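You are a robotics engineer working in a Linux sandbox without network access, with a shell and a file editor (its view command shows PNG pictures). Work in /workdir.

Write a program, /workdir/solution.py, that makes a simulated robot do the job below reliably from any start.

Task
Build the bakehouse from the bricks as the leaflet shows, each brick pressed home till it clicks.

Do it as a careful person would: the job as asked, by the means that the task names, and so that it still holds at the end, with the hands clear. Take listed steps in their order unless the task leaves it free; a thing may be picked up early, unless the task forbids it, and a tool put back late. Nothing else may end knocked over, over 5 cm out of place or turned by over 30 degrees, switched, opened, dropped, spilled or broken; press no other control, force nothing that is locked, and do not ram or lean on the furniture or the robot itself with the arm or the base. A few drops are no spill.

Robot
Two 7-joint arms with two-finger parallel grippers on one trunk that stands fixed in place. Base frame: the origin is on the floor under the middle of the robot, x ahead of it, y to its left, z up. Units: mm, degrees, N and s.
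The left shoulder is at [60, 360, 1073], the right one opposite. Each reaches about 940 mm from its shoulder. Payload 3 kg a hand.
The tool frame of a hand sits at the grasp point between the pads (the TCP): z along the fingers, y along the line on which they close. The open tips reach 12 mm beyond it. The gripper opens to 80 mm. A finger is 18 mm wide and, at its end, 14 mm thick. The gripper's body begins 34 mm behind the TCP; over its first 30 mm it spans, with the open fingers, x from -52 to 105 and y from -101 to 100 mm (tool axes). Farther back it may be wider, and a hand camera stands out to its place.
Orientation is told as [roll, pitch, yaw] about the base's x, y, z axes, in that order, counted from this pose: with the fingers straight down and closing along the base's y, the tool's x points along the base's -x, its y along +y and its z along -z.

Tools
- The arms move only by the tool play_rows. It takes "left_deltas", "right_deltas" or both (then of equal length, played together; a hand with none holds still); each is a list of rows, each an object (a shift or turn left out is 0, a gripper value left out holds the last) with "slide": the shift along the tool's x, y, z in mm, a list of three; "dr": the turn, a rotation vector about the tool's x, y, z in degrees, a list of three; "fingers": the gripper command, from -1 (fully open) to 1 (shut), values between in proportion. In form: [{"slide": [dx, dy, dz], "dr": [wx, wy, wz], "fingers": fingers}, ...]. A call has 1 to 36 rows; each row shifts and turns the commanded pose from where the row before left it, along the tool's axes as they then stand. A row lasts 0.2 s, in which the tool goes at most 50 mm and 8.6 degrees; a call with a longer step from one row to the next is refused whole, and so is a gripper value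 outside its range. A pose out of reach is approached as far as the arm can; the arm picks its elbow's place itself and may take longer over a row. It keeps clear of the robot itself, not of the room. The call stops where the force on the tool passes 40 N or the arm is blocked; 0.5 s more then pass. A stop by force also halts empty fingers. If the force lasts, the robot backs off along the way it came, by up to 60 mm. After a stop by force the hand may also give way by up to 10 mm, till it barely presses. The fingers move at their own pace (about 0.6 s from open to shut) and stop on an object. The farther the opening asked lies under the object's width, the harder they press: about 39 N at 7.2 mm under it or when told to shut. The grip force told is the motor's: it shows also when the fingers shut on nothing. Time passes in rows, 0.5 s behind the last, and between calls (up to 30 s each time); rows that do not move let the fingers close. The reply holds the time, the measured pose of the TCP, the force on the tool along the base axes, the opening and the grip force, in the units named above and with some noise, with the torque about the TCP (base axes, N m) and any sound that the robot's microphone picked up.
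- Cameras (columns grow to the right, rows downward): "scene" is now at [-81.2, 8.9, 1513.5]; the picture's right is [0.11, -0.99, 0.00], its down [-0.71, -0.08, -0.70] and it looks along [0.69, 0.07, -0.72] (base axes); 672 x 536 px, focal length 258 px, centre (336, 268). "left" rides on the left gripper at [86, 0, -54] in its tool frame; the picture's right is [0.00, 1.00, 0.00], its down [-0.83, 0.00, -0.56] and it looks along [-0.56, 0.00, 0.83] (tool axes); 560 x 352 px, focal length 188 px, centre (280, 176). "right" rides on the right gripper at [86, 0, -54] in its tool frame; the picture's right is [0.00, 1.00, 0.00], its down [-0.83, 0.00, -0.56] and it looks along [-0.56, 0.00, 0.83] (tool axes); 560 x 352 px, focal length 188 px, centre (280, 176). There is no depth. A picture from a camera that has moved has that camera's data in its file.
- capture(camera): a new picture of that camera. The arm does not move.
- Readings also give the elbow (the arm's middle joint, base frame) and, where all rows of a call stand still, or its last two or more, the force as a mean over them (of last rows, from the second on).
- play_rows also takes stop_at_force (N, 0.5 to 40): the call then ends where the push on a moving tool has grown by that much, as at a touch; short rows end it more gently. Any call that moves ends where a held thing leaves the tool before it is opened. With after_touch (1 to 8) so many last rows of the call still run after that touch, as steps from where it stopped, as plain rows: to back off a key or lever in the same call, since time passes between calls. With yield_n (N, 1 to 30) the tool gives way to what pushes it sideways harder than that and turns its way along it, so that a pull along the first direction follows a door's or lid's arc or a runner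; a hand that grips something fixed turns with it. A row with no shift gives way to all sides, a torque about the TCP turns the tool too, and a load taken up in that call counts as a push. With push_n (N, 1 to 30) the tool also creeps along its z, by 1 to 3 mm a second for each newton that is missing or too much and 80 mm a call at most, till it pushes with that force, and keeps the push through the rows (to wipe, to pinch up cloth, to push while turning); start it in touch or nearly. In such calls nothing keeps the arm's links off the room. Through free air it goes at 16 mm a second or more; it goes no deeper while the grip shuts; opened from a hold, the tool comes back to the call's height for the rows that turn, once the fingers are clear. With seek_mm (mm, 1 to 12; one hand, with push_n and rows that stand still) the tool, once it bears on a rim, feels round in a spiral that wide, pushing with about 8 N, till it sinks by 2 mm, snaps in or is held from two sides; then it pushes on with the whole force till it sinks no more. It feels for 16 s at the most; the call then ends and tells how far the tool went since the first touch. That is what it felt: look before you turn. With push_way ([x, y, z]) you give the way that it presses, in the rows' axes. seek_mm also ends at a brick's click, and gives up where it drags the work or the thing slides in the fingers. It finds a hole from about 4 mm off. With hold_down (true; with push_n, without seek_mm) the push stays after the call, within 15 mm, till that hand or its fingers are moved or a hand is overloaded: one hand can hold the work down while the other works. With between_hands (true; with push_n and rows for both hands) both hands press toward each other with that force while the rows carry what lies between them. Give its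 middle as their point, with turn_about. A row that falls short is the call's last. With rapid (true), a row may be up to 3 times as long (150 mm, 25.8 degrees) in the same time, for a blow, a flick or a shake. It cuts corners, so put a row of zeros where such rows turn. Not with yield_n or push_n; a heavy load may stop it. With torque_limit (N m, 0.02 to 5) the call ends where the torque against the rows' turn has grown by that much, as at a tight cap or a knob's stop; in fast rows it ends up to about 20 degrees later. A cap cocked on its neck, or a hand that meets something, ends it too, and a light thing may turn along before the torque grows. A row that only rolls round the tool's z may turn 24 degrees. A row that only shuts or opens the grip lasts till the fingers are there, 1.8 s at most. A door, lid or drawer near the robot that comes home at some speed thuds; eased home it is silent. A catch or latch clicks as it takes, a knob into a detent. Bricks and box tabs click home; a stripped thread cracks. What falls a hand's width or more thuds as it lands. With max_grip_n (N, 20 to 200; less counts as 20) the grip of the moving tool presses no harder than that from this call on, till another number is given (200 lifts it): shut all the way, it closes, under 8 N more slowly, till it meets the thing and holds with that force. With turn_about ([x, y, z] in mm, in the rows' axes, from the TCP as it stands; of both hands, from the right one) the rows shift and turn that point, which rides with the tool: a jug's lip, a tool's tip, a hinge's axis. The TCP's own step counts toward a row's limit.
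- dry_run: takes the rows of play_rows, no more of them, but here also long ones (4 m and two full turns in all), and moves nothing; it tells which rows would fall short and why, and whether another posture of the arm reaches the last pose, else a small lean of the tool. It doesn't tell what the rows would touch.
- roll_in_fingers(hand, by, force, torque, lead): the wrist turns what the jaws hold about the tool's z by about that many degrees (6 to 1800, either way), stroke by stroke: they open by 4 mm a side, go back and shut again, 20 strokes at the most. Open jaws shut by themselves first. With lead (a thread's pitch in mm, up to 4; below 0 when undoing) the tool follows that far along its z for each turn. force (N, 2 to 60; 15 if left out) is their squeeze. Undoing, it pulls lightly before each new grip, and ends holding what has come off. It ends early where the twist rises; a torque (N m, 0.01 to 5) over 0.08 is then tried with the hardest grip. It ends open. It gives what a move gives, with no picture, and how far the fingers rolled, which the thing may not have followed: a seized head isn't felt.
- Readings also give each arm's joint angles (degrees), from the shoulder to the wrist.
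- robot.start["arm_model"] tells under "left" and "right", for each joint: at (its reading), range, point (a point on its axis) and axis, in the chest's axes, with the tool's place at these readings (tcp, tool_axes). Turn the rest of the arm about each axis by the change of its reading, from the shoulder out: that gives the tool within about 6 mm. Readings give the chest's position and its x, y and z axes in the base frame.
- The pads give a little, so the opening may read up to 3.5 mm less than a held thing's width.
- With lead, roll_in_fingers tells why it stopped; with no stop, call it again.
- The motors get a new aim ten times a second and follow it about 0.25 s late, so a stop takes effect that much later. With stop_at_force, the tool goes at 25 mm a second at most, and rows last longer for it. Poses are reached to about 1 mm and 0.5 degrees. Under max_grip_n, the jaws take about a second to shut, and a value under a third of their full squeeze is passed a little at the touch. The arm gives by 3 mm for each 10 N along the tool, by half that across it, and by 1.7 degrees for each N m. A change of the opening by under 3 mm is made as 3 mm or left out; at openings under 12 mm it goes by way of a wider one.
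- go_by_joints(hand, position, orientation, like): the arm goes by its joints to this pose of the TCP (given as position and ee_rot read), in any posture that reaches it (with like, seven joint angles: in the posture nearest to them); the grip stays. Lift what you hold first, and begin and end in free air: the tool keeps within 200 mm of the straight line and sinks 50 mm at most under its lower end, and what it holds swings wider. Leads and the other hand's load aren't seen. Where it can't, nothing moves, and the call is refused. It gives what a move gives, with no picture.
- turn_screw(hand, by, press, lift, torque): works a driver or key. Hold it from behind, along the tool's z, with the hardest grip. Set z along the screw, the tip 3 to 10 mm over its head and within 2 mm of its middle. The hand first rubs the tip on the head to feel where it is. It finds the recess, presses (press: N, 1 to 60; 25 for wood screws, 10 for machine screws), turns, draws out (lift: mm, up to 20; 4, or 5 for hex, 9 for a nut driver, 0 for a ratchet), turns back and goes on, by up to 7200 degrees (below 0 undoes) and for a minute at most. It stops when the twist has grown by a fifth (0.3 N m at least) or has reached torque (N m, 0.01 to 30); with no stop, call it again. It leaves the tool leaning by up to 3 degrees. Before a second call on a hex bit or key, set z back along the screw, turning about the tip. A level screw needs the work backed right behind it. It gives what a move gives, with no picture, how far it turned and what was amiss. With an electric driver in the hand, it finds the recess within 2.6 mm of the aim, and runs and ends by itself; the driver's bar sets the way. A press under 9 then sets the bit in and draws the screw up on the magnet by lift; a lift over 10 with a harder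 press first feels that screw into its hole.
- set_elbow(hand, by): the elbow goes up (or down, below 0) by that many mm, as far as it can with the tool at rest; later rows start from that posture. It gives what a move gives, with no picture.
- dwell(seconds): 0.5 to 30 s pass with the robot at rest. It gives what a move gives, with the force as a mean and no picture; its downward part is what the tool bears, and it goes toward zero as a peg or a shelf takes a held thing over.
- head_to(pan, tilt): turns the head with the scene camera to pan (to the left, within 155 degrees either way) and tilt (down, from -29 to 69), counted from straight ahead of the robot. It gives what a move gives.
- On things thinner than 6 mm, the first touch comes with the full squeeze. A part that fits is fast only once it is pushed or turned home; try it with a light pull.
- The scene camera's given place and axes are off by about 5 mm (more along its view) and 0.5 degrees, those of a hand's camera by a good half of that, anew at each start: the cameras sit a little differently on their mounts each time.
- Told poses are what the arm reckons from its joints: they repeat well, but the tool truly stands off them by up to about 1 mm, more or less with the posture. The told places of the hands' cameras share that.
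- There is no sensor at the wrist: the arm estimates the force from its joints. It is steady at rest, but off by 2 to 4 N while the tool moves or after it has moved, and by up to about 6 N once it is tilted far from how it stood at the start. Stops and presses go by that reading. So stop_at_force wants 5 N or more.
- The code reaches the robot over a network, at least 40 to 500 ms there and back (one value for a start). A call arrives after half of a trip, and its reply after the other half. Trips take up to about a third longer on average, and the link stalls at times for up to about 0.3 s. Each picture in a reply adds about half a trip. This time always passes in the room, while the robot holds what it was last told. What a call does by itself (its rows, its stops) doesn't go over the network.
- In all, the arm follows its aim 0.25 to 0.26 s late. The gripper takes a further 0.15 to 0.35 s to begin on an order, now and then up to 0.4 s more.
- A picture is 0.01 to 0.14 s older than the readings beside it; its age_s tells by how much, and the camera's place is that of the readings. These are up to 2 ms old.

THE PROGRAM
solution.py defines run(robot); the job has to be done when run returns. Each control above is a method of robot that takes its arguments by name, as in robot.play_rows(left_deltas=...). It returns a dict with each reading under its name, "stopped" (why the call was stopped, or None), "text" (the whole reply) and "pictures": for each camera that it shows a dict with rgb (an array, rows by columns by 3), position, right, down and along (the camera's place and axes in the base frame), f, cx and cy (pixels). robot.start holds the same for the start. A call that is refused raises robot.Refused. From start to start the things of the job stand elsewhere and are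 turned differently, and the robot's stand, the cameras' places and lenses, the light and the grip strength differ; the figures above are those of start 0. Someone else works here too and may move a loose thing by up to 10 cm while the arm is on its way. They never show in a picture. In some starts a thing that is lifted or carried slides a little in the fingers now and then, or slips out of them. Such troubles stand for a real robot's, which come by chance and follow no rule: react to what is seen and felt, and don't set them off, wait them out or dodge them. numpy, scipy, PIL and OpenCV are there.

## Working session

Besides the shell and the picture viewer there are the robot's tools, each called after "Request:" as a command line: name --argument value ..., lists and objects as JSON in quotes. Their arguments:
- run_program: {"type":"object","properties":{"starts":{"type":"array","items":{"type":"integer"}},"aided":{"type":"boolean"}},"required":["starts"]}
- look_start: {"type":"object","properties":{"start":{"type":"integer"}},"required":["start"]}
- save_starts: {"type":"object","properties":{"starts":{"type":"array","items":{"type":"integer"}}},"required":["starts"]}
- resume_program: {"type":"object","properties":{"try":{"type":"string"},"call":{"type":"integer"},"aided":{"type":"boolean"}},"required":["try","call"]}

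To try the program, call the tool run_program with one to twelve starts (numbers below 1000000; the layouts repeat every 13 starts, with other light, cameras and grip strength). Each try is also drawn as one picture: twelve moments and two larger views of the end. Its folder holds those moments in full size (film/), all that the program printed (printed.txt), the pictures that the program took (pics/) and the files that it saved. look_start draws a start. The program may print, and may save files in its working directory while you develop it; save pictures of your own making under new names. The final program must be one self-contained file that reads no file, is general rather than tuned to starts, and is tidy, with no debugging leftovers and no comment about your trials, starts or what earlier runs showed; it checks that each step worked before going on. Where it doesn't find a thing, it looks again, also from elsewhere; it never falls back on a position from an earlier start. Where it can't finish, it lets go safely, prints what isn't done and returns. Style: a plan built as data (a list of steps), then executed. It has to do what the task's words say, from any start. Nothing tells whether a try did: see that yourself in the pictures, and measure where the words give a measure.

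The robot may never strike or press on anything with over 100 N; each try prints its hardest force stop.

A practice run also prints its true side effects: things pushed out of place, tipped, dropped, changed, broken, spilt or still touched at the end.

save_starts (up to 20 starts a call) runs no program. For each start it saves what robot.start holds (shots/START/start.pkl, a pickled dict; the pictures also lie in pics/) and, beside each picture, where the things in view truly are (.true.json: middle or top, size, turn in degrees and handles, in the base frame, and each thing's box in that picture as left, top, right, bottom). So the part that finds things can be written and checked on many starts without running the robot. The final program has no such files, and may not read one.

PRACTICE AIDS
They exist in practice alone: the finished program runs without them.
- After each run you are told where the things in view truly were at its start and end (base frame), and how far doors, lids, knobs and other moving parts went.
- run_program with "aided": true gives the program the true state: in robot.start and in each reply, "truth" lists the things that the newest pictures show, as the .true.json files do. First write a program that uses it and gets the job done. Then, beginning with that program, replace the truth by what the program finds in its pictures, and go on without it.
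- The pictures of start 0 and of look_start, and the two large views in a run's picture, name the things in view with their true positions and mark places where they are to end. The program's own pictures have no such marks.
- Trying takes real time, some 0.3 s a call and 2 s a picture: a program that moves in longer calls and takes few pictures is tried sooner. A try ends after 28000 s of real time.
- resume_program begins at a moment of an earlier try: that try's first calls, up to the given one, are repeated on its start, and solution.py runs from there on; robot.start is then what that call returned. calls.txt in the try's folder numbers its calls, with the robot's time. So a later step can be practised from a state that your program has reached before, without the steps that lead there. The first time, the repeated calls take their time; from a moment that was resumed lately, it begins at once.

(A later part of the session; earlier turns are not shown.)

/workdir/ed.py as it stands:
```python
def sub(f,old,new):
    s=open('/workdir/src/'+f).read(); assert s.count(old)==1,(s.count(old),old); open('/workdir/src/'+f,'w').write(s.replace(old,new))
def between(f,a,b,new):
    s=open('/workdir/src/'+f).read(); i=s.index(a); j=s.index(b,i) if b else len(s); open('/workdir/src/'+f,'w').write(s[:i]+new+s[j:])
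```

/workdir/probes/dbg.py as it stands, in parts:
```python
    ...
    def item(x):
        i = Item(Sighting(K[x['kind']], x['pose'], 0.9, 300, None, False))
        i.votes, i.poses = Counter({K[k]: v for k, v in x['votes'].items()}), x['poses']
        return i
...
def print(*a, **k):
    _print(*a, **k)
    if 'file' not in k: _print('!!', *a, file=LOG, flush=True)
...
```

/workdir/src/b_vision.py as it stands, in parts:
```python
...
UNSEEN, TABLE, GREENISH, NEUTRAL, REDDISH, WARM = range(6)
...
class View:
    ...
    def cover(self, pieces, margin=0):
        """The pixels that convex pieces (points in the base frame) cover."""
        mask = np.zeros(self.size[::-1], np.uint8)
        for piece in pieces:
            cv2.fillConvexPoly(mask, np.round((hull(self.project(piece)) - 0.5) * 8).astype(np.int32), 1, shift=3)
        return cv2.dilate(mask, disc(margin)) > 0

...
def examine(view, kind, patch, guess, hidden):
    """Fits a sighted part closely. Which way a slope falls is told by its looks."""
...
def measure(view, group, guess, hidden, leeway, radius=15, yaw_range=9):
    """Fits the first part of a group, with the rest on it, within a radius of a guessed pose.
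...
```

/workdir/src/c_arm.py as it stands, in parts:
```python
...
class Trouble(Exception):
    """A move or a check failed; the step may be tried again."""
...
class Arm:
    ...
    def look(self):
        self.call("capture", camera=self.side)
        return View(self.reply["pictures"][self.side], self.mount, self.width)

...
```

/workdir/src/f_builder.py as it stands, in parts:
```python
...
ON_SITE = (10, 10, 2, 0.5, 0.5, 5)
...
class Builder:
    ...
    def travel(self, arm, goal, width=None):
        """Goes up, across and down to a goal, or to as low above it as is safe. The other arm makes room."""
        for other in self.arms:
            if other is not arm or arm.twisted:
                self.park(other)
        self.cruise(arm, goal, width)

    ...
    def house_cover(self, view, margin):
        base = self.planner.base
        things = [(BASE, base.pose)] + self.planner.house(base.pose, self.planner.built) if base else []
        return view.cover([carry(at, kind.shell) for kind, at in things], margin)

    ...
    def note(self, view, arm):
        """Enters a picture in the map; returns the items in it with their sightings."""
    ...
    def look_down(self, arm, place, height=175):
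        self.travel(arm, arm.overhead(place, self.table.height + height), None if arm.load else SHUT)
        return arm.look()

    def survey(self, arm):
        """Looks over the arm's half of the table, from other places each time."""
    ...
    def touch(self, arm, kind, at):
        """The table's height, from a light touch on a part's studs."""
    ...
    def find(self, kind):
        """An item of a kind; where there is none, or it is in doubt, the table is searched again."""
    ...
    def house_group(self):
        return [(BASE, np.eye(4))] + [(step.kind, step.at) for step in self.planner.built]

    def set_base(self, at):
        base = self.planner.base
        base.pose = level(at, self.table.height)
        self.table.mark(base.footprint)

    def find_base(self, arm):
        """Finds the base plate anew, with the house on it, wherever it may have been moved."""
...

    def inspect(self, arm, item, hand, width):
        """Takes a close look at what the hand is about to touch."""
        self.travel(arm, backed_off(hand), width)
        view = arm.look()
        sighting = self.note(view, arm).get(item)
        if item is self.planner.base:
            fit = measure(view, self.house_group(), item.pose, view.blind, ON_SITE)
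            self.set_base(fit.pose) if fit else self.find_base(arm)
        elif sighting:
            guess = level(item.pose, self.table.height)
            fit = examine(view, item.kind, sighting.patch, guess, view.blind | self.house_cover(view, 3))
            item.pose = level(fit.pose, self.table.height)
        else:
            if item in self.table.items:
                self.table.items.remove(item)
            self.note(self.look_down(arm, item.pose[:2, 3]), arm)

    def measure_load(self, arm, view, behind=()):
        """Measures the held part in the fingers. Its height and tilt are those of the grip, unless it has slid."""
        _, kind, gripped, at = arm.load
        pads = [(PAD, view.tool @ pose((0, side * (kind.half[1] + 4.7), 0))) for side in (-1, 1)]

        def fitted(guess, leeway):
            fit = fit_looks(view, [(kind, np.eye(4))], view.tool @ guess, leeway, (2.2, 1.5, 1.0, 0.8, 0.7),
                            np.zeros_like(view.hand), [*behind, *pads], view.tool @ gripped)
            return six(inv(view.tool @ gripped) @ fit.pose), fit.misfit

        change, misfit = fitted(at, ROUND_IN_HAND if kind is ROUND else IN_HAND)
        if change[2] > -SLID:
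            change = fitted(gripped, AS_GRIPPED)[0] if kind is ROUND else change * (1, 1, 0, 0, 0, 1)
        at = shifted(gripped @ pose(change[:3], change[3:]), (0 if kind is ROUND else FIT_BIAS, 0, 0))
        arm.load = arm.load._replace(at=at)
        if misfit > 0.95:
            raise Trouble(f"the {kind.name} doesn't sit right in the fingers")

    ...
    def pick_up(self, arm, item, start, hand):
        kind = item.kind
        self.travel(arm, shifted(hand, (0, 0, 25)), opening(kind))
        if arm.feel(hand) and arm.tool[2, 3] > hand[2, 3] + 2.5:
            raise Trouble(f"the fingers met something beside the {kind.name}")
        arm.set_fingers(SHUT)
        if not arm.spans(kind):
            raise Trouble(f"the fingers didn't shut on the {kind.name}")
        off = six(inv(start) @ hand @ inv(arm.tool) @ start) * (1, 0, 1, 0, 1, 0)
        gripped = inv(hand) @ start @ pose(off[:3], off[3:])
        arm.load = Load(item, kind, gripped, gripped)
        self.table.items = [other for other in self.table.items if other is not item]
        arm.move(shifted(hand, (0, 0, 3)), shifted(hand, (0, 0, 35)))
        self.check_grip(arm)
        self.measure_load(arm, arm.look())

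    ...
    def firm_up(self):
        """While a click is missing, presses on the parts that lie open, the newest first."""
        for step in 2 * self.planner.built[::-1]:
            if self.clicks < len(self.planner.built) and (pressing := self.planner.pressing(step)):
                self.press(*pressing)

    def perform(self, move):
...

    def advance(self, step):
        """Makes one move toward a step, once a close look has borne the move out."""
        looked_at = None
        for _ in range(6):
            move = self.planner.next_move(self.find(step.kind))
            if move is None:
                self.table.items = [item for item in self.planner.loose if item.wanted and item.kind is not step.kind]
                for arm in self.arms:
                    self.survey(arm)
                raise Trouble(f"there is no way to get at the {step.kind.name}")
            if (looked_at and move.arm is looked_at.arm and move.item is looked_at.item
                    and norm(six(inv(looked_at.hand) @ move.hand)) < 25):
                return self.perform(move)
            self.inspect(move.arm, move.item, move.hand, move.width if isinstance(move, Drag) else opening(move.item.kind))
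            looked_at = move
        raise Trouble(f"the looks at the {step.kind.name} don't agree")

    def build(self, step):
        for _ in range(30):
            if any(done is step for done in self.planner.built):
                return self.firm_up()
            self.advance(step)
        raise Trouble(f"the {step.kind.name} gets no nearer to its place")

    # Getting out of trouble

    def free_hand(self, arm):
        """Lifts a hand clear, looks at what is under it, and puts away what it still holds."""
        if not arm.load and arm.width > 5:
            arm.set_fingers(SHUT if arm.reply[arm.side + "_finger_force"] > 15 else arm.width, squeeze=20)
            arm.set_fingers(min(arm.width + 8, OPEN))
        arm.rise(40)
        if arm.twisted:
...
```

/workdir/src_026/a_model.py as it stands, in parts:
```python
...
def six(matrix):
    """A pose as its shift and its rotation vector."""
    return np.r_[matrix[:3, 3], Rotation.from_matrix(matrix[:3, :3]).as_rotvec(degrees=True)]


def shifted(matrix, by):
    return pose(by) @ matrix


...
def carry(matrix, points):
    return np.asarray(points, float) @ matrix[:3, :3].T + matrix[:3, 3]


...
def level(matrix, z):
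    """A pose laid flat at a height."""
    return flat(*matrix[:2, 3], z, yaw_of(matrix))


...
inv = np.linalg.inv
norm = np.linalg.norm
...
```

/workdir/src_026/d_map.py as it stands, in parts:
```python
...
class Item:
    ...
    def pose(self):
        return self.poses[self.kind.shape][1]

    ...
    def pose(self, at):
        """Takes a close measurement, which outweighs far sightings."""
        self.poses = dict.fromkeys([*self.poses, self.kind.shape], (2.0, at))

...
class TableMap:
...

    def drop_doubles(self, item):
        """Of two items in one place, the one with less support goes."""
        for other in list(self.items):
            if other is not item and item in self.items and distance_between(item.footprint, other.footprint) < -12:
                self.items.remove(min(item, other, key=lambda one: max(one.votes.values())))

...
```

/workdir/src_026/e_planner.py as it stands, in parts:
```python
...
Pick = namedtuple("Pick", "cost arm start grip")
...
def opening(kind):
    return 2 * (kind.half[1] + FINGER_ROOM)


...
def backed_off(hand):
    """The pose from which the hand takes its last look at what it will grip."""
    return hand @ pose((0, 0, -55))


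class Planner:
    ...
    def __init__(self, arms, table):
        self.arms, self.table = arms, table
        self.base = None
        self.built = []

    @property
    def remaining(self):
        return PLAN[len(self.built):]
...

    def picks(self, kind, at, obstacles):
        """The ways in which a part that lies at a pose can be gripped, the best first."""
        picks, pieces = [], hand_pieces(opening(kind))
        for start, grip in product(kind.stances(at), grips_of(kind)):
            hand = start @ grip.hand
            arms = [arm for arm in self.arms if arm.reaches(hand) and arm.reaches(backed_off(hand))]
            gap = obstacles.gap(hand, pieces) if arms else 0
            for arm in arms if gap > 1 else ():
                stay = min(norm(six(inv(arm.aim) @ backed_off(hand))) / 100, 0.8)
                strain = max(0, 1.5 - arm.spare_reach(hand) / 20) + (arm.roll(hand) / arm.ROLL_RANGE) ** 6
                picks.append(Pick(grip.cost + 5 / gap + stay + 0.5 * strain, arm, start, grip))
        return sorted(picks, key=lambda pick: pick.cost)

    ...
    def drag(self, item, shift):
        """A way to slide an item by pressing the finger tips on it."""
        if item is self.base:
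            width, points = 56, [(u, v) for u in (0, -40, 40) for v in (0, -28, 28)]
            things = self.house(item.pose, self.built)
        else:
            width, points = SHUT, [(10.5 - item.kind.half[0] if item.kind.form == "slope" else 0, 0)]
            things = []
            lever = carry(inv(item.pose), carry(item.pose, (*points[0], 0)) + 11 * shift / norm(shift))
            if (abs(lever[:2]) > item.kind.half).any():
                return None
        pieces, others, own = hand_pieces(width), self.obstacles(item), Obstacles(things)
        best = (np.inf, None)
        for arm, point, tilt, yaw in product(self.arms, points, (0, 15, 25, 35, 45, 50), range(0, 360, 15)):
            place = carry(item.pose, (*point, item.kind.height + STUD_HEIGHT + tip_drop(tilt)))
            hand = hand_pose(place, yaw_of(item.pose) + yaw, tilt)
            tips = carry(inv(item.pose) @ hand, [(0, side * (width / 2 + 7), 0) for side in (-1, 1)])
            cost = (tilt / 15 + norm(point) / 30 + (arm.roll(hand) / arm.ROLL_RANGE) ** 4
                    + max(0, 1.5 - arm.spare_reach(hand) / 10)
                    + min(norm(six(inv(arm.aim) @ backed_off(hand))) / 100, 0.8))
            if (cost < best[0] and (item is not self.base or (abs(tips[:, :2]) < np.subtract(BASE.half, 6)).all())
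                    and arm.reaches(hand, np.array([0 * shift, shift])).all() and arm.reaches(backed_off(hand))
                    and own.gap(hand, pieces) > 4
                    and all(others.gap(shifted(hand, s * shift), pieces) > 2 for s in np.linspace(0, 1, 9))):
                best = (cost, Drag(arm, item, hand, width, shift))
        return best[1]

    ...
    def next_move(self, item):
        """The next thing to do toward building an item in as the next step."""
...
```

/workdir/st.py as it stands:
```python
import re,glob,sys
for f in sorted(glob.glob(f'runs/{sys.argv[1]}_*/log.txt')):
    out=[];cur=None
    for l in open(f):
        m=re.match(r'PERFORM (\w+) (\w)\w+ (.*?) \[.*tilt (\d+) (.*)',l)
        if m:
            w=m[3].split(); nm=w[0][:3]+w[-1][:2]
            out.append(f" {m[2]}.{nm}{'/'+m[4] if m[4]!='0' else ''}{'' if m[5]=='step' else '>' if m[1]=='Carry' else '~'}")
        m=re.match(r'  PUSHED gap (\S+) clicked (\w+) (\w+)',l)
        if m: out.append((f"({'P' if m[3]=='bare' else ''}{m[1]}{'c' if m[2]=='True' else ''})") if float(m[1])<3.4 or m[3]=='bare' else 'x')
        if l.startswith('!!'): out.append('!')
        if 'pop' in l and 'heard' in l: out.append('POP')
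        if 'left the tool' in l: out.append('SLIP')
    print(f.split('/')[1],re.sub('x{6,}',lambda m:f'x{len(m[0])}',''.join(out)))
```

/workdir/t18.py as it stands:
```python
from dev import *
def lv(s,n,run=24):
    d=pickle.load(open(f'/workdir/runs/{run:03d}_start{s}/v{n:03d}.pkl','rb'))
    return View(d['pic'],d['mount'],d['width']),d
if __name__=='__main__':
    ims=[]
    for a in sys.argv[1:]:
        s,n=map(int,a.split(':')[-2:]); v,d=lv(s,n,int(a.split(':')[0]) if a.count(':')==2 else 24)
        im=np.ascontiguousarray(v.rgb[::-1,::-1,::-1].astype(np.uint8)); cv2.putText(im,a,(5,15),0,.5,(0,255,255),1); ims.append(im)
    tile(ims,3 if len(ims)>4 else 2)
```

View /workdir/pics/a.png

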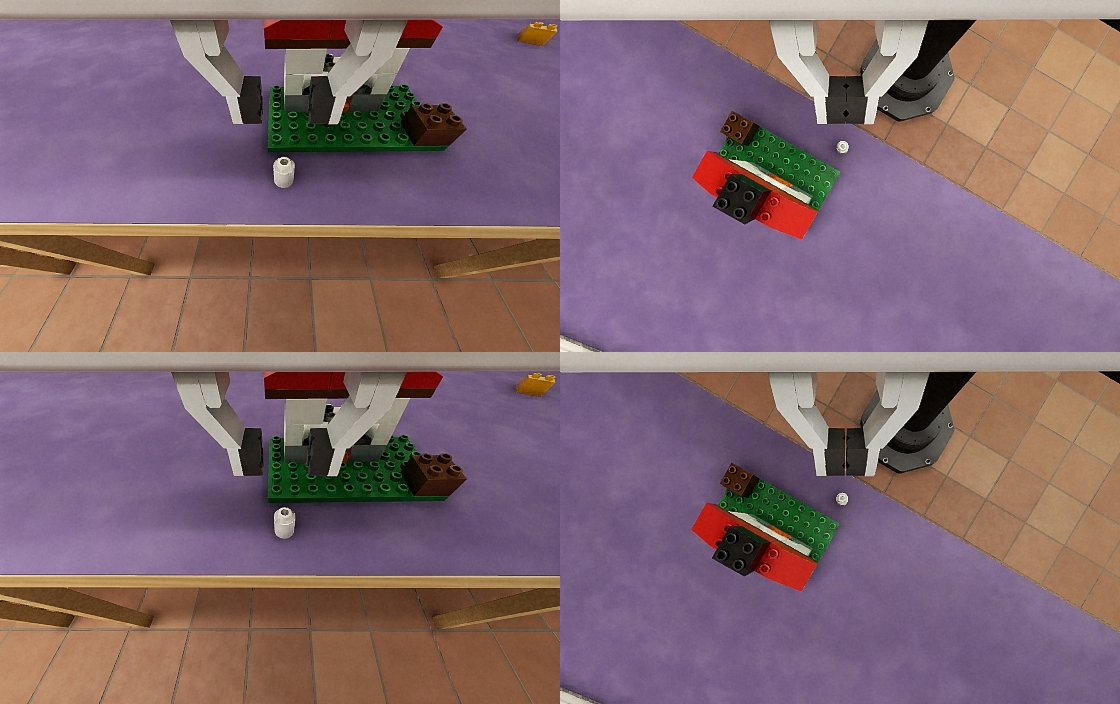

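```bash
cd /workdir && python - <<'P'
from ed import *
between('f_builder.py','    def inspect(self','    def measure_load','''    def inspect(self, arm, item, hand, width):
        """Takes a close look at what the hand is about to touch. What doesn't stand out from its
        neighbours there is looked at from above; an item that shows in neither picture is forgotten."""
        self.travel(arm, backed_off(hand), width)
        view = arm.look()
        close = self.note(view, arm).get(item)
        if item is self.planner.base:
            fit = measure(view, self.house_group(), item.pose, view.blind, ON_SITE)
            self.set_base(fit.pose) if fit else self.find_base(arm)
        elif close or item in self.note(self.look_down(arm, item.pose[:2, 3]), arm):
            guess, hidden = level(item.pose, self.table.height), view.blind | self.house_cover(view, 3)
            expected = view.cover([carry(guess, item.kind.shell)], 5) & (view.family != TABLE) & ~hidden
            fit = examine(view, item.kind, close.patch if close else expected, guess, hidden)
            if close or norm((fit.pose - guess)[:2, 3]) < 5:
                item.pose = level(fit.pose, self.table.height)
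        else:
            self.table.forget(item)

''')
sub('d_map.py','''    def drop_doubles(self, item):''','''    def forget(self, item):
        self.items = [other for other in self.items if other is not item]

    def drop_doubles(self, item):''')
sub('f_builder.py','''        self.table.items = [other for other in self.table.items if other is not item]
        arm.move(shifted(hand, (0, 0, 3))''','''        self.table.forget(item)
        arm.move(shifted(hand, (0, 0, 3))''')
sub('e_planner.py','''        self.built = []

''','''        self.built = []
        self.tried = []  # the hand poses that a move was begun with in this step

''')
sub('e_planner.py','''picks.append(Pick(grip.cost + 5 / gap + stay + 0.5 * strain, arm, start, grip))''','''picks.append(Pick(grip.cost + 5 / gap + stay + 0.5 * strain + self.staleness(hand), arm, start, grip))''')
sub('e_planner.py','''    def picks(self, kind, at, obstacles):''','''    def staleness(self, hand):
        """The cost of trying again what has led nowhere before."""
        return 2 * sum(norm(six(inv(tried) @ hand)) < 12 for tried in self.tried)

    def picks(self, kind, at, obstacles):''')
sub('e_planner.py','''                    + min(norm(six(inv(arm.aim) @ backed_off(hand))) / 100, 0.8))
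            if (cost''','''                    + min(norm(six(inv(arm.aim) @ backed_off(hand))) / 100, 0.8) + self.staleness(hand))
            if (cost''')
between('f_builder.py','    def advance(self','    # Getting out of trouble','''    def advance(self, step):
        """Makes one move toward a step, once a close look has borne the move out."""
        looked_at = None
        for _ in range(6):
            move = self.planner.next_move(self.find(step.kind))
            if move is None:
                self.table.items = [item for item in self.planner.loose if item.wanted and item.kind is not step.kind]
                for arm in self.arms:
                    self.survey(arm)
                raise Trouble(f"there is no way to get at the {step.kind.name}")
            if looked_at and move.arm is looked_at.arm and move.item is looked_at.item:
                if norm(six(inv(looked_at.hand) @ move.hand)) < 25:
                    self.planner.tried.append(move.hand)
                    return self.perform(move)
            self.planner.tried += [looked_at.hand] if looked_at else []
            self.inspect(move.arm, move.item, move.hand, move.width if isinstance(move, Drag) else opening(move.item.kind))
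            looked_at = move
        raise Trouble(f"the looks at the {step.kind.name} don't agree")

    def build(self, step):
        for _ in range(30):
            if any(done is step for done in self.planner.built):
                self.planner.tried.clear()
                return self.firm_up()
            self.advance(step)
        raise Trouble(f"the {step.kind.name} gets no nearer to its place")

''')
P
python - <<'P'
import cv2,numpy as np,json,re
print(open('/workdir/runs/030_start101/calls.txt').read().count('\n'))
P
```

```text
664
```

```bash
cd /workdir && python - <<'P'
from ed import *
between('f_builder.py','    def advance(self','    def build(self','''    def advance(self, step):
        """Makes one move toward a step, once a close look has borne the move out."""
        looks = []
        for _ in range(6):
            move = self.planner.next_move(self.find(step.kind))
            if move is None:
                self.table.items = [item for item in self.planner.loose if item.wanted and item.kind is not step.kind]
                for arm in self.arms:
                    self.survey(arm)
                raise Trouble(f"there is no way to get at the {step.kind.name}")
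            if any(move.arm is look.arm and move.item is look.item and norm(six(inv(look.hand) @ move.hand)) < 25
                   for look in looks[-1:]):
                self.planner.tried.append(move.hand)
                return self.perform(move)
            self.inspect(move.arm, move.item, move.hand, move.width if isinstance(move, Drag) else opening(move.item.kind))
            looks.append(move)
        self.planner.tried += [look.hand for look in looks]
        raise Trouble(f"the looks at the {step.kind.name} don't agree")

''')
P
./build.sh probes/dbg.py
```

```text
(no output)
```

Request:
run_program --starts '[100,101,102,103,104,105,106,107]' --aided true

```text
start 100: the program ran to its end; ended at 814 s after 433 calls; force stops 0; side effects: none; picture: runs/031_start100/film.png
truly, at the start (base frame, mm): green base plate middle [629.0, -289.0, 745.0], turned -90.0 degrees; orange two-by-two building plate middle [832.0, 298.0, 745.0], turned -47.0 degrees; grey two-by-two brick middle [595.0, -432.0, 752.0], turned -100.0 degrees; grey two-by-two brick middle [778.0, -80.0, 752.0], turned 115.0 degrees; white two-by-six arch brick middle [831.0, 5.0, 752.0], turned 52.0 degrees; white two-by-two brick middle [786.0, -281.0, 752.0], turned -147.0 degrees; white two-by-two brick middle [695.0, 239.0, 752.0], turned 61.0 degrees; brown two-by-eight building plate middle [643.0, 361.0, 745.0], turned 93.0 degrees; red two-by-two brick middle [654.0, -520.0, 752.0], turned 6.0 degrees; red two-by-three sloped brick middle [706.0, -99.0, 752.0], turned 135.0 degrees; red two-by-three sloped brick middle [798.0, -192.0, 752.0], turned 15.0 degrees; black two-by-two brick middle [759.0, -525.0, 752.0], turned -67.0 degrees;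 brown two-by-two brick middle [748.0, 51.0, 752.0], turned -133.0 degrees; yellow two-by-two sloped brick middle [861.0, -451.0, 752.0], turned -35.0 degrees; white round brick middle [588.0, -52.0, 752.0], turned 157.0 degrees
truly, at the end (base frame, mm): green base plate middle [669.0, -126.0, 745.0], turned -86.0 degrees; orange two-by-two building plate middle [684.0, -109.0, 752.0], turned 4.0 degrees; grey two-by-two brick middle [686.0, -141.0, 758.0], turned -87.0 degrees; grey two-by-two brick middle [682.0, -77.0, 758.0], turned -176.0 degrees; white two-by-six arch brick middle [684.0, -109.0, 777.0], turned 94.0 degrees; white two-by-two brick middle [682.0, -77.0, 796.0], turned -176.0 degrees; white two-by-two brick middle [686.0, -141.0, 796.0], turned 4.0 degrees; brown two-by-eight building plate middle [684.0, -109.0, 809.0], turned 94.0 degrees; red two-by-two brick middle [684.0, -109.0, 822.0], turned 94.0 degrees; red two-by-three sloped brick middle [686.0, -149.0, 822.0], turned -86.0 degrees; red two-by-three sloped brick middle [681.0, -69.0, 822.0], turned 94.0 degrees; black two-by-two brick middle [684.0, -109.0, 841.0], turned 4.0 degrees; brown two-by-two brick middle [641.0, -192.0, 758.0], turned -177.0 degrees; yellow two-by-two sloped brick middle [641.0, -192.0, 777.0], turned -87.0 degrees; white round brick middle [692.0, -116.0, 861.0], turned -152.0 degrees

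start 101: the program ran to its end; ended at 914 s after 477 calls; force stops 0; side effects: none; picture: runs/031_start101/film.png
truly, at the start (base frame, mm): green base plate middle [797.0, 141.0, 745.0], turned -26.0 degrees; orange two-by-two building plate middle [620.0, 339.0, 745.0], turned -104.0 degrees; grey two-by-two brick middle [859.0, -395.0, 752.0], turned 80.0 degrees; grey two-by-two brick middle [813.0, -36.0, 752.0], turned -142.0 degrees; white two-by-six arch brick middle [754.0, -155.0, 752.0], turned 104.0 degrees; white two-by-two brick middle [673.0, -25.0, 752.0], turned -83.0 degrees; white two-by-two brick middle [665.0, 245.0, 752.0], turned -7.0 degrees; brown two-by-eight building plate middle [775.0, 345.0, 745.0], turned -7.0 degrees; red two-by-two brick middle [668.0, -232.0, 752.0], turned -131.0 degrees; red two-by-three sloped brick middle [605.0, 115.0, 752.0], turned 112.0 degrees; red two-by-three sloped brick middle [731.0, -354.0, 752.0], turned -80.0 degrees; black two-by-two brick middle [886.0, -44.0, 752.0], turned 74.0 degrees; brown two-by-two brick middle [598.0, 44.0, 752.0], turned -174.0 degrees; yellow two-by-two sloped brick middle [852.0, -264.0, 752.0], turned -26.0 degrees; white round brick middle [620.0, -70.0, 752.0], turned -102.0 degrees
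truly, at the end (base frame, mm): green base plate middle [674.0, 20.0, 745.0], turned -25.0 degrees; orange two-by-two building plate middle [666.0, 41.0, 752.0], turned -115.0 degrees; grey two-by-two brick middle [695.0, 27.0, 758.0], turned 65.0 degrees; grey two-by-two brick middle [637.0, 55.0, 758.0], turned -25.0 degrees; white two-by-six arch brick middle [666.0, 41.0, 777.0], turned 155.0 degrees; white two-by-two brick middle [637.0, 55.0, 797.0], turned -25.0 degrees; white two-by-two brick middle [695.0, 27.0, 796.0], turned 65.0 degrees; brown two-by-eight building plate middle [666.0, 41.0, 809.0], turned -25.0 degrees; red two-by-two brick middle [666.0, 41.0, 822.0], turned 155.0 degrees; red two-by-three sloped brick middle [630.0, 58.0, 822.0], turned 155.0 degrees; red two-by-three sloped brick middle [702.0, 24.0, 822.0], turned -25.0 degrees; black two-by-two brick middle [666.0, 41.0, 841.0], turned -25.0 degrees; brown two-by-two brick middle [718.0, -37.0, 758.0], turned 65.0 degrees; yellow two-by-two sloped brick middle [718.0, -37.0, 777.0], turned -25.0 degrees; white round brick middle [677.0, 45.0, 861.0], turned -101.0 degrees

start 102: the program ran to its end; ended at 970 s after 452 calls; force stops 0; side effects: none; picture: runs/031_start102/film.png
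truly, at the start (base frame, mm): green base plate middle [800.0, -92.0, 745.0], turned 136.0 degrees; orange two-by-two building plate middle [788.0, 176.0, 745.0], turned 21.0 degrees; grey two-by-two brick middle [658.0, -24.0, 752.0], turned 164.0 degrees; grey two-by-two brick middle [656.0, -105.0, 752.0], turned -80.0 degrees; white two-by-six arch brick middle [803.0, 434.0, 752.0], turned 31.0 degrees; white two-by-two brick middle [692.0, -384.0, 752.0], turned -48.0 degrees; white two-by-two brick middle [737.0, 41.0, 752.0], turned -56.0 degrees; brown two-by-eight building plate middle [626.0, 174.0, 745.0], turned -97.0 degrees; red two-by-two brick middle [733.0, -322.0, 752.0], turned 131.0 degrees; red two-by-three sloped brick middle [595.0, -130.0, 752.0], turned 12.0 degrees; red two-by-three sloped brick middle [850.0, -318.0, 752.0], turned -14.0 degrees; black two-by-two brick middle [743.0, -229.0, 752.0], turned -60.0 degrees; brown two-by-two brick middle [634.0, 361.0, 752.0], turned 4.0 degrees; yellow two-by-two sloped brick middle [665.0, -262.0, 752.0], turned -47.0 degrees; white round brick middle [770.0, 279.0, 752.0], turned -31.0 degrees
truly, at the end (base frame, mm): green base plate middle [688.0, 0.0, 745.0], turned 135.0 degrees; orange two-by-two building plate middle [688.0, 23.0, 752.0], turned -45.0 degrees; grey two-by-two brick middle [711.0, 0.0, 758.0], turned -45.0 degrees; grey two-by-two brick middle [665.0, 45.0, 758.0], turned -45.0 degrees; white two-by-six arch brick middle [688.0, 23.0, 777.0], turned -45.0 degrees; white two-by-two brick middle [710.0, 0.0, 797.0], turned 45.0 degrees; white two-by-two brick middle [665.0, 45.0, 797.0], turned 45.0 degrees; brown two-by-eight building plate middle [688.0,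 23.0, 809.0], turned -45.0 degrees; red two-by-two brick middle [688.0, 23.0, 822.0], turned 135.0 degrees; red two-by-three sloped brick middle [659.0, 51.0, 822.0], turned 135.0 degrees; red two-by-three sloped brick middle [716.0, -5.0, 822.0], turned -45.0 degrees; black two-by-two brick middle [688.0, 23.0, 841.0], turned -45.0 degrees; brown two-by-two brick middle [711.0, -68.0, 758.0], turned -134.0 degrees; yellow two-by-two sloped brick middle [711.0, -68.0, 777.0], turned -44.0 degrees; white round brick middle [699.0, 23.0, 861.0], turned 21.0 degrees

start 103: the program ran to its end; ended at 1003 s after 492 calls; force stops 0; side effects: none; picture: runs/031_start103/film.png
truly, at the start (base frame, mm): green base plate middle [871.0, 118.0, 745.0], turned 123.0 degrees; orange two-by-two building plate middle [807.0, 526.0, 745.0], turned 18.0 degrees; grey two-by-two brick middle [656.0, -116.0, 752.0], turned -38.0 degrees; grey two-by-two brick middle [740.0, -309.0, 752.0], turned 176.0 degrees; white two-by-six arch brick middle [848.0, -53.0, 752.0], turned 24.0 degrees; white two-by-two brick middle [738.0, -219.0, 752.0], turned 101.0 degrees; white two-by-two brick middle [694.0, 290.0, 752.0], turned -2.0 degrees; brown two-by-eight building plate middle [633.0, 165.0, 745.0], turned 91.0 degrees; red two-by-two brick middle [747.0, -118.0, 752.0], turned 87.0 degrees; red two-by-three sloped brick middle [696.0, -44.0, 752.0], turned 135.0 degrees; red two-by-three sloped brick middle [680.0, -269.0, 752.0], turned 97.0 degrees; black two-by-two brick middle [750.0, 117.0, 752.0], turned 150.0 degrees; brown two-by-two brick middle [690.0, 186.0, 752.0], turned -119.0 degrees; yellow two-by-two sloped brick middle [592.0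, -258.0, 752.0], turned 165.0 degrees; white round brick middle [837.0, 275.0, 752.0], turned 12.0 degrees
truly, at the end (base frame, mm): green base plate middle [695.0, 8.0, 745.0], turned 120.0 degrees; orange two-by-two building plate middle [701.0, 30.0, 752.0], turned -60.0 degrees; grey two-by-two brick middle [685.0, 57.0, 758.0], turned -60.0 degrees; grey two-by-two brick middle [717.0, 2.0, 758.0], turned -60.0 degrees; white two-by-six arch brick middle [701.0, 30.0, 777.0], turned -60.0 degrees; white two-by-two brick middle [685.0, 57.0, 797.0], turned -150.0 degrees; white two-by-two brick middle [717.0, 2.0, 797.0], turned 30.0 degrees; brown two-by-eight building plate middle [701.0, 30.0, 809.0], turned 120.0 degrees; red two-by-two brick middle [701.0, 30.0, 822.0], turned 120.0 degrees; red two-by-three sloped brick middle [681.0, 64.0, 822.0], turned 120.0 degrees; red two-by-three sloped brick middle [721.0, -5.0, 822.0], turned -60.0 degrees; black two-by-two brick middle [701.0, 30.0, 841.0], turned -150.0 degrees; brown two-by-two brick middle [700.0, -64.0, 758.0], turned -150.0 degrees; yellow two-by-two sloped brick middle [700.0, -64.0, 777.0], turned -59.0 degrees; white round brick middle [712.0, 27.0, 861.0], turned -53.0 degrees

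start 104: the program ran to its end; ended at 778 s after 425 calls; force stops 0; side effects: none; picture: runs/031_start104/film.png
truly, at the start (base frame, mm): green base plate middle [746.0, -206.0, 745.0], turned 83.0 degrees; orange two-by-two building plate middle [667.0, 221.0, 745.0], turned 88.0 degrees; grey two-by-two brick middle [850.0, -334.0, 752.0], turned 168.0 degrees; grey two-by-two brick middle [645.0, -71.0, 752.0], turned -35.0 degrees; white two-by-six arch brick middle [768.0, -23.0, 752.0], turned -157.0 degrees; white two-by-two brick middle [650.0, -327.0, 752.0], turned -71.0 degrees; white two-by-two brick middle [610.0, 193.0, 752.0], turned -96.0 degrees; brown two-by-eight building plate middle [642.0, 342.0, 745.0], turned -133.0 degrees; red two-by-two brick middle [777.0, -386.0, 752.0], turned -54.0 degrees; red two-by-three sloped brick middle [905.0, -138.0, 752.0], turned -146.0 degrees; red two-by-three sloped brick middle [647.0, -1.0, 752.0], turned 46.0 degrees; black two-by-two brick middle [714.0, -327.0, 752.0], turned -91.0 degrees; brown two-by-two brick middle [804.0, 329.0, 752.0], turned -118.0 degrees; yellow two-by-two sloped brick middle [613.0, -233.0, 752.0], turned 36.0 degrees; white round brick middle [671.0, 133.0, 752.0], turned 126.0 degrees
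truly, at the end (base frame, mm): green base plate middle [650.0, -149.0, 745.0], turned 84.0 degrees; orange two-by-two building plate middle [633.0, -163.0, 752.0], turned -6.0 degrees; grey two-by-two brick middle [636.0, -131.0, 758.0], turned 174.0 degrees; grey two-by-two brick middle [629.0, -195.0, 758.0], turned -96.0 degrees; white two-by-six arch brick middle [633.0, -163.0, 777.0], turned -96.0 degrees; white two-by-two brick middle [629.0, -195.0, 796.0], turned -6.0 degrees; white two-by-two brick middle [636.0, -131.0, 797.0], turned 174.0 degrees; brown two-by-eight building plate middle [633.0, -163.0, 809.0], turned -96.0 degrees; red two-by-two brick middle [633.0, -163.0, 822.0], turned -96.0 degrees; red two-by-three sloped brick middle [637.0, -123.0, 822.0], turned 84.0 degrees; red two-by-three sloped brick middle [629.0, -203.0, 822.0], turned -96.0 degrees; black two-by-two brick middle [633.0, -163.0, 841.0], turned -96.0 degrees; brown two-by-two brick middle [689.0, -88.0, 758.0], turned 174.0 degrees; yellow two-by-two sloped brick middle [689.0, -88.0, 777.0], turned 84.0 degrees; white round brick middle [625.0, -154.0, 861.0], turned 57.0 degrees

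start 105: the program ran to its end; ended at 987 s after 502 calls; force stops 0; side effects: none; picture: runs/031_start105/film.png
truly, at the start (base frame, mm): green base plate middle [782.0, -127.0, 745.0], turned 109.0 degrees; orange two-by-two building plate middle [647.0, 123.0, 745.0], turned 143.0 degrees; grey two-by-two brick middle [855.0, -332.0, 752.0], turned 49.0 degrees; grey two-by-two brick middle [868.0, -437.0, 752.0], turned 93.0 degrees; white two-by-six arch brick middle [659.0, 377.0, 752.0], turned 144.0 degrees; white two-by-two brick middle [644.0, -225.0, 752.0], turned -91.0 degrees; white two-by-two brick middle [916.0, 300.0, 752.0], turned 174.0 degrees; brown two-by-eight building plate middle [778.0, 90.0, 745.0], turned 25.0 degrees; red two-by-two brick middle [696.0, 11.0, 752.0], turned -170.0 degrees; red two-by-three sloped brick middle [618.0, 5.0, 752.0], turned -77.0 degrees; red two-by-three sloped brick middle [716.0, -453.0, 752.0], turned -24.0 degrees; black two-by-two brick middle [745.0, -349.0, 752.0], turned 173.0 degrees; brown two-by-two brick middle [626.0, 231.0, 752.0], turned 109.0 degrees; yellow two-by-two sloped brick middle [662.0, -111.0, 752.0], turned -177.0 degrees; white round brick middle [580.0, 153.0, 752.0], turned -88.0 degrees
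truly, at the end (base frame, mm): green base plate middle [717.0, 1.0, 745.0], turned 112.0 degrees; orange two-by-two building plate middle [725.0, 21.0, 752.0], turned 112.0 degrees; grey two-by-two brick middle [713.0, 51.0, 758.0], turned 22.0 degrees; grey two-by-two brick middle [737.0, -8.0, 758.0], turned 22.0 degrees; white two-by-six arch brick middle [725.0, 21.0, 777.0], turned 112.0 degrees; white two-by-two brick middle [713.0, 51.0, 797.0], turned -68.0 degrees; white two-by-two brick middle [737.0, -8.0, 797.0], turned -158.0 degrees; brown two-by-eight building plate middle [725.0, 21.0, 809.0], turned -68.0 degrees; red two-by-two brick middle [725.0, 21.0, 822.0], turned -158.0 degrees; red two-by-three sloped brick middle [710.0, 58.0, 822.0], turned 112.0 degrees; red two-by-three sloped brick middle [740.0, -16.0, 822.0], turned -68.0 degrees; black two-by-two brick middle [725.0, 21.0, 841.0], turned -158.0 degrees; brown two-by-two brick middle [711.0, -71.0, 758.0], turned -68.0 degrees; yellow two-by-two sloped brick middle [711.0, -71.0, 777.0], turned -68.0 degrees; white round brick middle [736.0, 17.0, 861.0], turned -103.0 degrees
Trying again, since the house isn't where it was.

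start 106: the program ran to its end; ended at 869 s after 437 calls; force stops 0; side effects: none; picture: runs/031_start106/film.png
truly, at the start (base frame, mm): green base plate middle [749.0, -118.0, 745.0], turned 90.0 degrees; orange two-by-two building plate middle [738.0, 216.0, 745.0], turned 73.0 degrees; grey two-by-two brick middle [887.0, -267.0, 752.0], turned 36.0 degrees; grey two-by-two brick middle [727.0, -347.0, 752.0], turned 41.0 degrees; white two-by-six arch brick middle [888.0, -133.0, 752.0], turned -75.0 degrees; white two-by-two brick middle [616.0, -310.0, 752.0], turned -132.0 degrees; white two-by-two brick middle [655.0, 27.0, 752.0], turned 174.0 degrees; brown two-by-eight building plate middle [909.0, 169.0, 745.0], turned 153.0 degrees; red two-by-two brick middle [802.0, -406.0, 752.0], turned 173.0 degrees; red two-by-three sloped brick middle [680.0, -425.0, 752.0], turned 115.0 degrees; red two-by-three sloped brick middle [603.0, -415.0, 752.0], turned 1.0 degrees; black two-by-two brick middle [650.0, -501.0, 752.0], turned 97.0 degrees; brown two-by-two brick middle [659.0, 264.0, 752.0], turned 10.0 degrees; yellow two-by-two sloped brick middle [689.0, -264.0, 752.0], turned -67.0 degrees; white round brick middle [796.0, 191.0, 752.0], turned -148.0 degrees
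truly, at the end (base frame, mm): green base plate middle [668.0, -100.0, 745.0], turned 90.0 degrees; orange two-by-two building plate middle [684.0, -84.0, 752.0], turned 0.0 degrees; grey two-by-two brick middle [684.0, -116.0, 758.0], turned 90.0 degrees; grey two-by-two brick middle [684.0, -52.0, 758.0], turned 0.0 degrees; white two-by-six arch brick middle [684.0, -84.0, 777.0], turned -90.0 degrees; white two-by-two brick middle [684.0, -116.0, 797.0], turned -89.0 degrees; white two-by-two brick middle [684.0, -52.0, 796.0], turned -180.0 degrees; brown two-by-eight building plate middle [684.0, -84.0, 809.0], turned 90.0 degrees; red two-by-two brick middle [684.0, -84.0, 822.0], turned -90.0 degrees; red two-by-three sloped brick middle [684.0, -124.0, 822.0], turned -90.0 degrees; red two-by-three sloped brick middle [684.0, -44.0, 822.0], turned 90.0 degrees; black two-by-two brick middle [684.0, -84.0, 841.0], turned 90.0 degrees; brown two-by-two brick middle [637.0, -164.0, 758.0], turned -180.0 degrees; yellow two-by-two sloped brick middle [637.0, -164.0, 778.0], turned -90.0 degrees; white round brick middle [692.0, -92.0, 861.0], turned -141.0 degrees

start 107: the program ran to its end; ended at 951 s after 493 calls; force stops 0; side effects: none; picture: runs/031_start107/film.png
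truly, at the start (base frame, mm): green base plate middle [715.0, 6.0, 745.0], turned -6.0 degrees; orange two-by-two building plate middle [669.0, 259.0, 745.0], turned 178.0 degrees; grey two-by-two brick middle [628.0, -456.0, 752.0], turned -81.0 degrees; grey two-by-two brick middle [730.0, -133.0, 752.0], turned -87.0 degrees; white two-by-six arch brick middle [619.0, 354.0, 752.0], turned -90.0 degrees; white two-by-two brick middle [722.0, -221.0, 752.0], turned -178.0 degrees; white two-by-two brick middle [787.0, 298.0, 752.0], turned 47.0 degrees; brown two-by-eight building plate middle [821.0, 155.0, 745.0], turned 164.0 degrees; red two-by-two brick middle [877.0, -172.0, 752.0], turned -152.0 degrees; red two-by-three sloped brick middle [855.0, -241.0, 752.0], turned 144.0 degrees; red two-by-three sloped brick middle [925.0, -285.0, 752.0], turned -97.0 degrees; black two-by-two brick middle [647.0, -335.0, 752.0], turned 69.0 degrees; brown two-by-two brick middle [612.0, 202.0, 752.0], turned -44.0 degrees; yellow two-by-two sloped brick middle [934.0, -492.0, 752.0], turned 133.0 degrees; white round brick middle [583.0, -1.0, 752.0], turned 141.0 degrees
truly, at the end (base frame, mm): green base plate middle [660.0, -34.0, 745.0], turned -7.0 degrees; orange two-by-two building plate middle [646.0, -16.0, 752.0], turned 83.0 degrees; grey two-by-two brick middle [678.0, -20.0, 758.0], turned 173.0 degrees; grey two-by-two brick middle [615.0, -12.0, 758.0], turned 173.0 degrees; white two-by-six arch brick middle [646.0, -16.0, 777.0], turned -7.0 degrees; white two-by-two brick middle [615.0, -12.0, 797.0], turned 173.0 degrees; white two-by-two brick middle [678.0, -20.0, 797.0], turned 83.0 degrees; brown two-by-eight building plate middle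 [646.0, -16.0, 809.0], turned 174.0 degrees; red two-by-two brick middle [647.0, -16.0, 822.0], turned 83.0 degrees; red two-by-three sloped brick middle [607.0, -11.0, 822.0], turned 174.0 degrees; red two-by-three sloped brick middle [686.0, -20.0, 822.0], turned -6.0 degrees; black two-by-two brick middle [647.0, -16.0, 841.0], turned 173.0 degrees; brown two-by-two brick middle [720.0, -73.0, 758.0], turned 83.0 degrees; yellow two-by-two sloped brick middle [720.0, -73.0, 777.0], turned -7.0 degrees; white round brick middle [656.0, -9.0, 861.0], turned 150.0 degrees
```

```bash
cd /workdir; python st.py 031; cp -r src src_031; grep -c RUB runs/031_*/log.txt; grep -n -B12 -A6 '^!!' runs/031_start105/log.txt | cut -c1-170
```

```text
031_start100  r.redsl> r.grepl~ l.orapl(1.3)(P-0.25c) r.grebr(-0.2c) r.grebr(0.3c) r.whiar/15> l.whiar(-0.7c) r.whibr(0.0c) l.whibr/15(0.09c) l.lonpl(0.4c) r.redbr(-0.0c) r.redsl(0.0c) r.redsl(0.1c) r.blabr(0.1c) l.brobr/15(0.29c) r.whibr(-0.6c) r.yelsl/15> r.yelsl/15(-0.29c)
031_start101  l.redsl> r.brobr> r.whibr> l.grepl~ r.blabr/45~ l.orapl(3.0)(P0.4c) r.grebr/15(0.39c) r.grebr/15(0.09c) r.whiar(0.1c) r.whibr(-0.0c) l.whibr(-0.0c) l.lonpl(0.1c) r.redbr(-0.0c) l.redsl(0.1c) r.redsl(0.1c) r.blabr/15(0.49c) r.brobr/15(0.19c) r.whibr(0.2c) r.yelsl/15> r.yelsl> r.yelsl/15(0.09c)
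031_start102  r.grebr> l.whibr> r.grepl~ l.orapl(1.4)(P-0.05c) l.grebr(0.1c) r.grebr(0.2c) l.whiar(0.1c) l.whibr(0.2c) r.whibr(-0.5c) l.lonpl(0.1c) r.redbr(0.2c) l.redsl(0.1c) r.redsl(-0.3c) r.blabr(-0.0c) l.brobr/15x(P-0.05) l.whibr(-0.1c) r.yelsl/15(0.29c)
031_start103  l.blabr> l.redsl> l.grepl~ l.orapl(0.8)(P-0.35c) r.grebrx(0.1c) r.grebr(-0.0c) r.whiar/25> r.whiarx(0.2c) r.whibr(-0.1c) l.whibr(-0.2c) l.lonpl(0.3c) r.redbr(0.11c) l.redsl(0.1c) r.redsl(0.3c) l.blabr(0.0c) l.brobr/15(-0.21c) l.whibr(0.0c) r.yelsl/15(-0.11c)
031_start104  r.yelsl> r.grebr> r.grepl~ r.redsl/45~ l.orapl(1.7)(P-0.05c) r.grebr(0.2c) r.grebr(0.1c) r.whiar(0.0c) r.whibr(-0.1c) l.whibr(0.1c) l.lonpl(-0.2c) r.redbr(0.0c) r.redsl(-1.1c) r.redsl/15> r.redsl(0.4c) r.blabr(0.2c) l.brobr/15(-0.89c) l.whibr(0.0c) l.yelsl/15(-0.19c)
031_start105  l.redbr> l.lonpl> r.grepl/25~ l.whibr/25> l.orapl(2.2)(P-0.25c) r.grebr(-0.0c) r.grebr/15(0.69c) l.redsl> l.whiar(-0.4c) r.whibr(-0.3c) l.whibr(0.2c) l.lonpl(0.4c) l.redbr(-0.0c) r.redsl(0.5c) r.redsl(0.1c) r.blabr(0.0c) l.brobr/15! l.brobr/15(-0.01c) l.whibr(-0.2c) r.yelsl/15(0.19c)
031_start106  r.grepl~ r.whiar/35~ l.lonpl/35> l.orapl(2.4)(P1.25c) r.grebr(-0.1c) r.grebr/15(0.01c) r.whiar(0.1c) r.whibr(-0.1c) r.whibr(0.2c) l.lonpl(0.5c) r.redbr(0.2c) r.redsl(0.0c) r.redsl(0.1c) r.blabr(-0.5c) l.brobr/15(-0.21c) l.whibr(-0.1c) r.yelsl/15(-0.39c)
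031_start107  r.whibr> r.grepl~ r.redsl/35~ r.yelsl/45~ r.yelsl/25> l.orapl(2.2)(P0.1c) r.grebr(-1.61c)(P0.3) r.grebr(-0.3c) l.whiar(0.2c) r.whibr(0.2c) l.whibr(0.2c) l.lonpl(-0.2c) r.redbr/15(-0.91c) r.redsl/15> r.redsl(-2.05c)(P0.5) r.redsl(0.5c) r.blabr(-2.35c)(P0.7) r.brobr/15(-0.21c) l.whibr(0.1c) r.yelsl/15(-1.41c)
runs/031_start100/log.txt:2
runs/031_start101/log.txt:3
runs/031_start102/log.txt:5
runs/031_start103/log.txt:6
runs/031_start104/log.txt:0
runs/031_start105/log.txt:2
runs/031_start106/log.txt:2
runs/031_start107/log.txt:4
405-   play c405 r 1 {'max_grip_n': 20} at [724.9  22.  847.1] off [ 0.22 -0.47 -0.23 -0.2  -0.02 -0.09] F [0.5, -0.2, 0.6] w 31.1  
406-   play c406 r 1 {'max_grip_n': 20} at [724.9  22.1 847.1] off [ 0.13 -0.51 -0.23 -0.2  -0.02 -0.19] F [0.4, 0.1, 0.5] w 41.1  
407-STATE c407 built 11 next brown brick
408-  look v088 c410 left at [630.6 225.7 805.4] 19 t 797.3 cpu 100 J [37, 39, -27, 106, 31, 55, 10]
409-  examine x -> brown brick [627.46 231.43 737.63   0.     0.    19.35] 0.3 | brown two-by-two brick [626.0, 231.0, 752.0] 109.0
410-PERFORM Carry left brown brick [627.46 231.43  19.35] tilt 15 step
411-   play c412 l 9 {'stop_at_force': 7} at [627.3 231.3 760.5] off [ 0.18 -0.07  0.1   0.14  0.1  -0.14] F [1.1, -1.0, 1.2] w 41.1  
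412-   play c413 l 1 {'max_grip_n': 200} at [627.3 231.3 760.5] off [ 0.18 -0.07  0.1   0.14  0.1  -0.14] F [1.2, -0.9, 1.3] w 30.9  
413-  look v089 c415 left at [627.6 232.3 794.9] 19 t 804.6 cpu 101 J [36, 40, -26, 107, 31, 54, 10]
414-  load [-0.41  0.15  0.09 -0.    0.   -0.08] 0.44
415-  look v090 c417 left at [710.1 -70.8 798. ] -158 t 812.2 cpu 101 J [37, 59, -2, 70, -16, 44, -111]
416-  measure green base plate None
417:!! Trying again, since the house isn't where it was.
418-  look v091 c420 left at [676.5 -49.6 914.8] 147 t 819.5 cpu 104 J [21, 36, 11, 105, -31, 5, -156] TILTED [('brown two-by-two brick', [680.0, -52.0, 907.0], 20)]
419-  look v092 c423 left at [630.9 224.7 790.4] 49 t 829.5 cpu 105 J [46, 44, -38, 108, 50, 55, 27]
420-   play c424 l 10 {'stop_at_force': 7} at [630.5 225.  760.4] off [ 0.28 -0.23 -1.47  0.07 -0.3  -0.25] F [-0.4, 0.0, 5.3] w 30.9  
421-   play c425 l 1 {'max_grip_n': 20} at [630.4 225.  760.4] off [ 0.35 -0.16 -1.45  0.14 -0.2  -0.15] F [1.4, -0.5, 5.4] w 31.1  
422-   play c426 l 1 {'max_grip_n': 20} at [630.3 225.1 760.4] off [ 0.33 -0.01 -1.45  0.04 -0.3  -0.16] F [0.7, -0.4, 1.4] w 41.1  
423-   play c428 l 1 {'max_grip_n': 20} at [629.4 225.5 803.3] off [ 0.06  0.93  0.65  0.04 -0.3  -0.16] F [1.4, -0.6, 1.5] w 41.1  
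```

```bash
cd /workdir && for s in 100 101 102 103 105 106 107; do echo == $s; grep -A9 -B1 RUB runs/031_start$s/log.txt | grep -E 'RUB|PUSHED|click|pop' | cut -c1-120 | sed -E 's/ +/ /g; s/at \[.*\] w//' ; done | head -70; python t18.py 31:105:90 31:105:91
```

```text
== 100
 RUB 0.7 2.2
 bear c338 r 5  30.7 ['heard
 PUSHED gap 0.1 clicked True black brick tool off home [ 0.8 -0.17 -0.1 0.3 -0. -0.32]
 RUB 0.7 2.2
 bear c393 r 6  14.8 
 PUSHED gap -0.6 clicked True white round brick tool off home [-0. -0.47 0.6 0. 0.3 0.01]
== 101
 RUB 0.7 2.2
 RUB 2.0 3.8
 PUSHED gap 3.0 clicked False orange plate tool off home [-0.26 -1.89 -3. -0.1 0.1 -0.07]
 RUB 0.7 2.2
 bear c263 l 6  31.0 ['heard: c
 PUSHED gap -0.0 clicked True white brick tool off home [ 0.27 -0.71 -0. -0.1 -0.1 -0.16]
== 102
 RUB 0.7 2.2
 RUB 2.0 3.8
 bear c170 r 7  30.8 ['
 PUSHED gap 0.2 clicked True grey brick tool off home [-0.17 1.34 -0.2 0.2 -0.1 -0.18]
 RUB 0.7 2.2
 bear c198 l 5  30.8 ['heard: cl
 PUSHED gap 0.1 clicked True white arch tool off home [-0.39 -0.57 -0.1 -0. -0.6 -0.05]
 RUB 0.7 2.2
 bear c249 r 6  31.2 ['he
 PUSHED gap -0.5 clicked True white brick tool off home [ 0.34 -0.22 0.5 0.2 0.1 0.19]
 RUB 0.7 2.2
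 bear c446 r 5  31.2 ['heard: c
 PUSHED gap 0.29 clicked True yellow slope tool off home [-1.35 -0.12 -0.67 0.05 0. 0.17]
== 103
 RUB 0.7 2.2
 RUB 2.0 3.8
 PUSHED gap 4.1 clicked False grey brick tool off home [-0.19 0.44 -4.1 -0. -0.2 -0.27]
 RUB 0.7 2.2
 RUB 2.0 3.8
 PUSHED gap 4.1 clicked False white arch tool off home [-0.08 0.7 -4.1 -0.1 0.1 0.27]
 RUB 0.7 2.2
 bear c300 l 6  30.8 ['heard: c
 PUSHED gap -0.2 clicked True white brick tool off home [-0.35 -0.96 0.2 -0.1 -0.2 -0.01]
 RUB 0.7 2.2
 bear c468 l 6  14.6 ['heard: 
 PUSHED gap 0.0 clicked True white round brick tool off home [ 0.07 -0.25 -0. 0. -0.2 -0.22]
== 105
 RUB 0.7 2.2
 RUB 2.0 3.8
 PUSHED gap 2.2 clicked False orange plate tool off home [-1.74 0.31 -2.19 -0. -0.1 -0.32]
== 106
 RUB 0.7 2.2
 bear c274 r 5  31.0 ['heard: c
 PUSHED gap 0.2 clicked True red brick tool off home [ 0.02 -0.19 -0.2 -0. 0. -0.15]
 RUB 0.7 2.2
 bear c432 r 5  31.0 ['heard:
 PUSHED gap -0.39 clicked True yellow slope tool off home [-0.19 1.19 0.45 0.4 -0.3 0.01]
== 107
 RUB 0.7 2.2
 RUB 2.0 3.8
 PUSHED gap 2.2 clicked False orange plate tool off home [ 0.19 0.3 -2.2 -0.1 -0.1 -0.41]
 RUB 0.7 2.2
 bear c167 r 6  31.2 ['h
 PUSHED gap -1.61 clicked True grey brick tool off home [-0.46 -0.44 1.61 -0.2 -0.2 0.06]
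 RUB 0.7 2.2
 bear c319 r 6  31.2 ['
 PUSHED gap -0.91 clicked True red brick tool off home [ 0.19 -1.14 0.99 0.09 -0.2 0.06]
```

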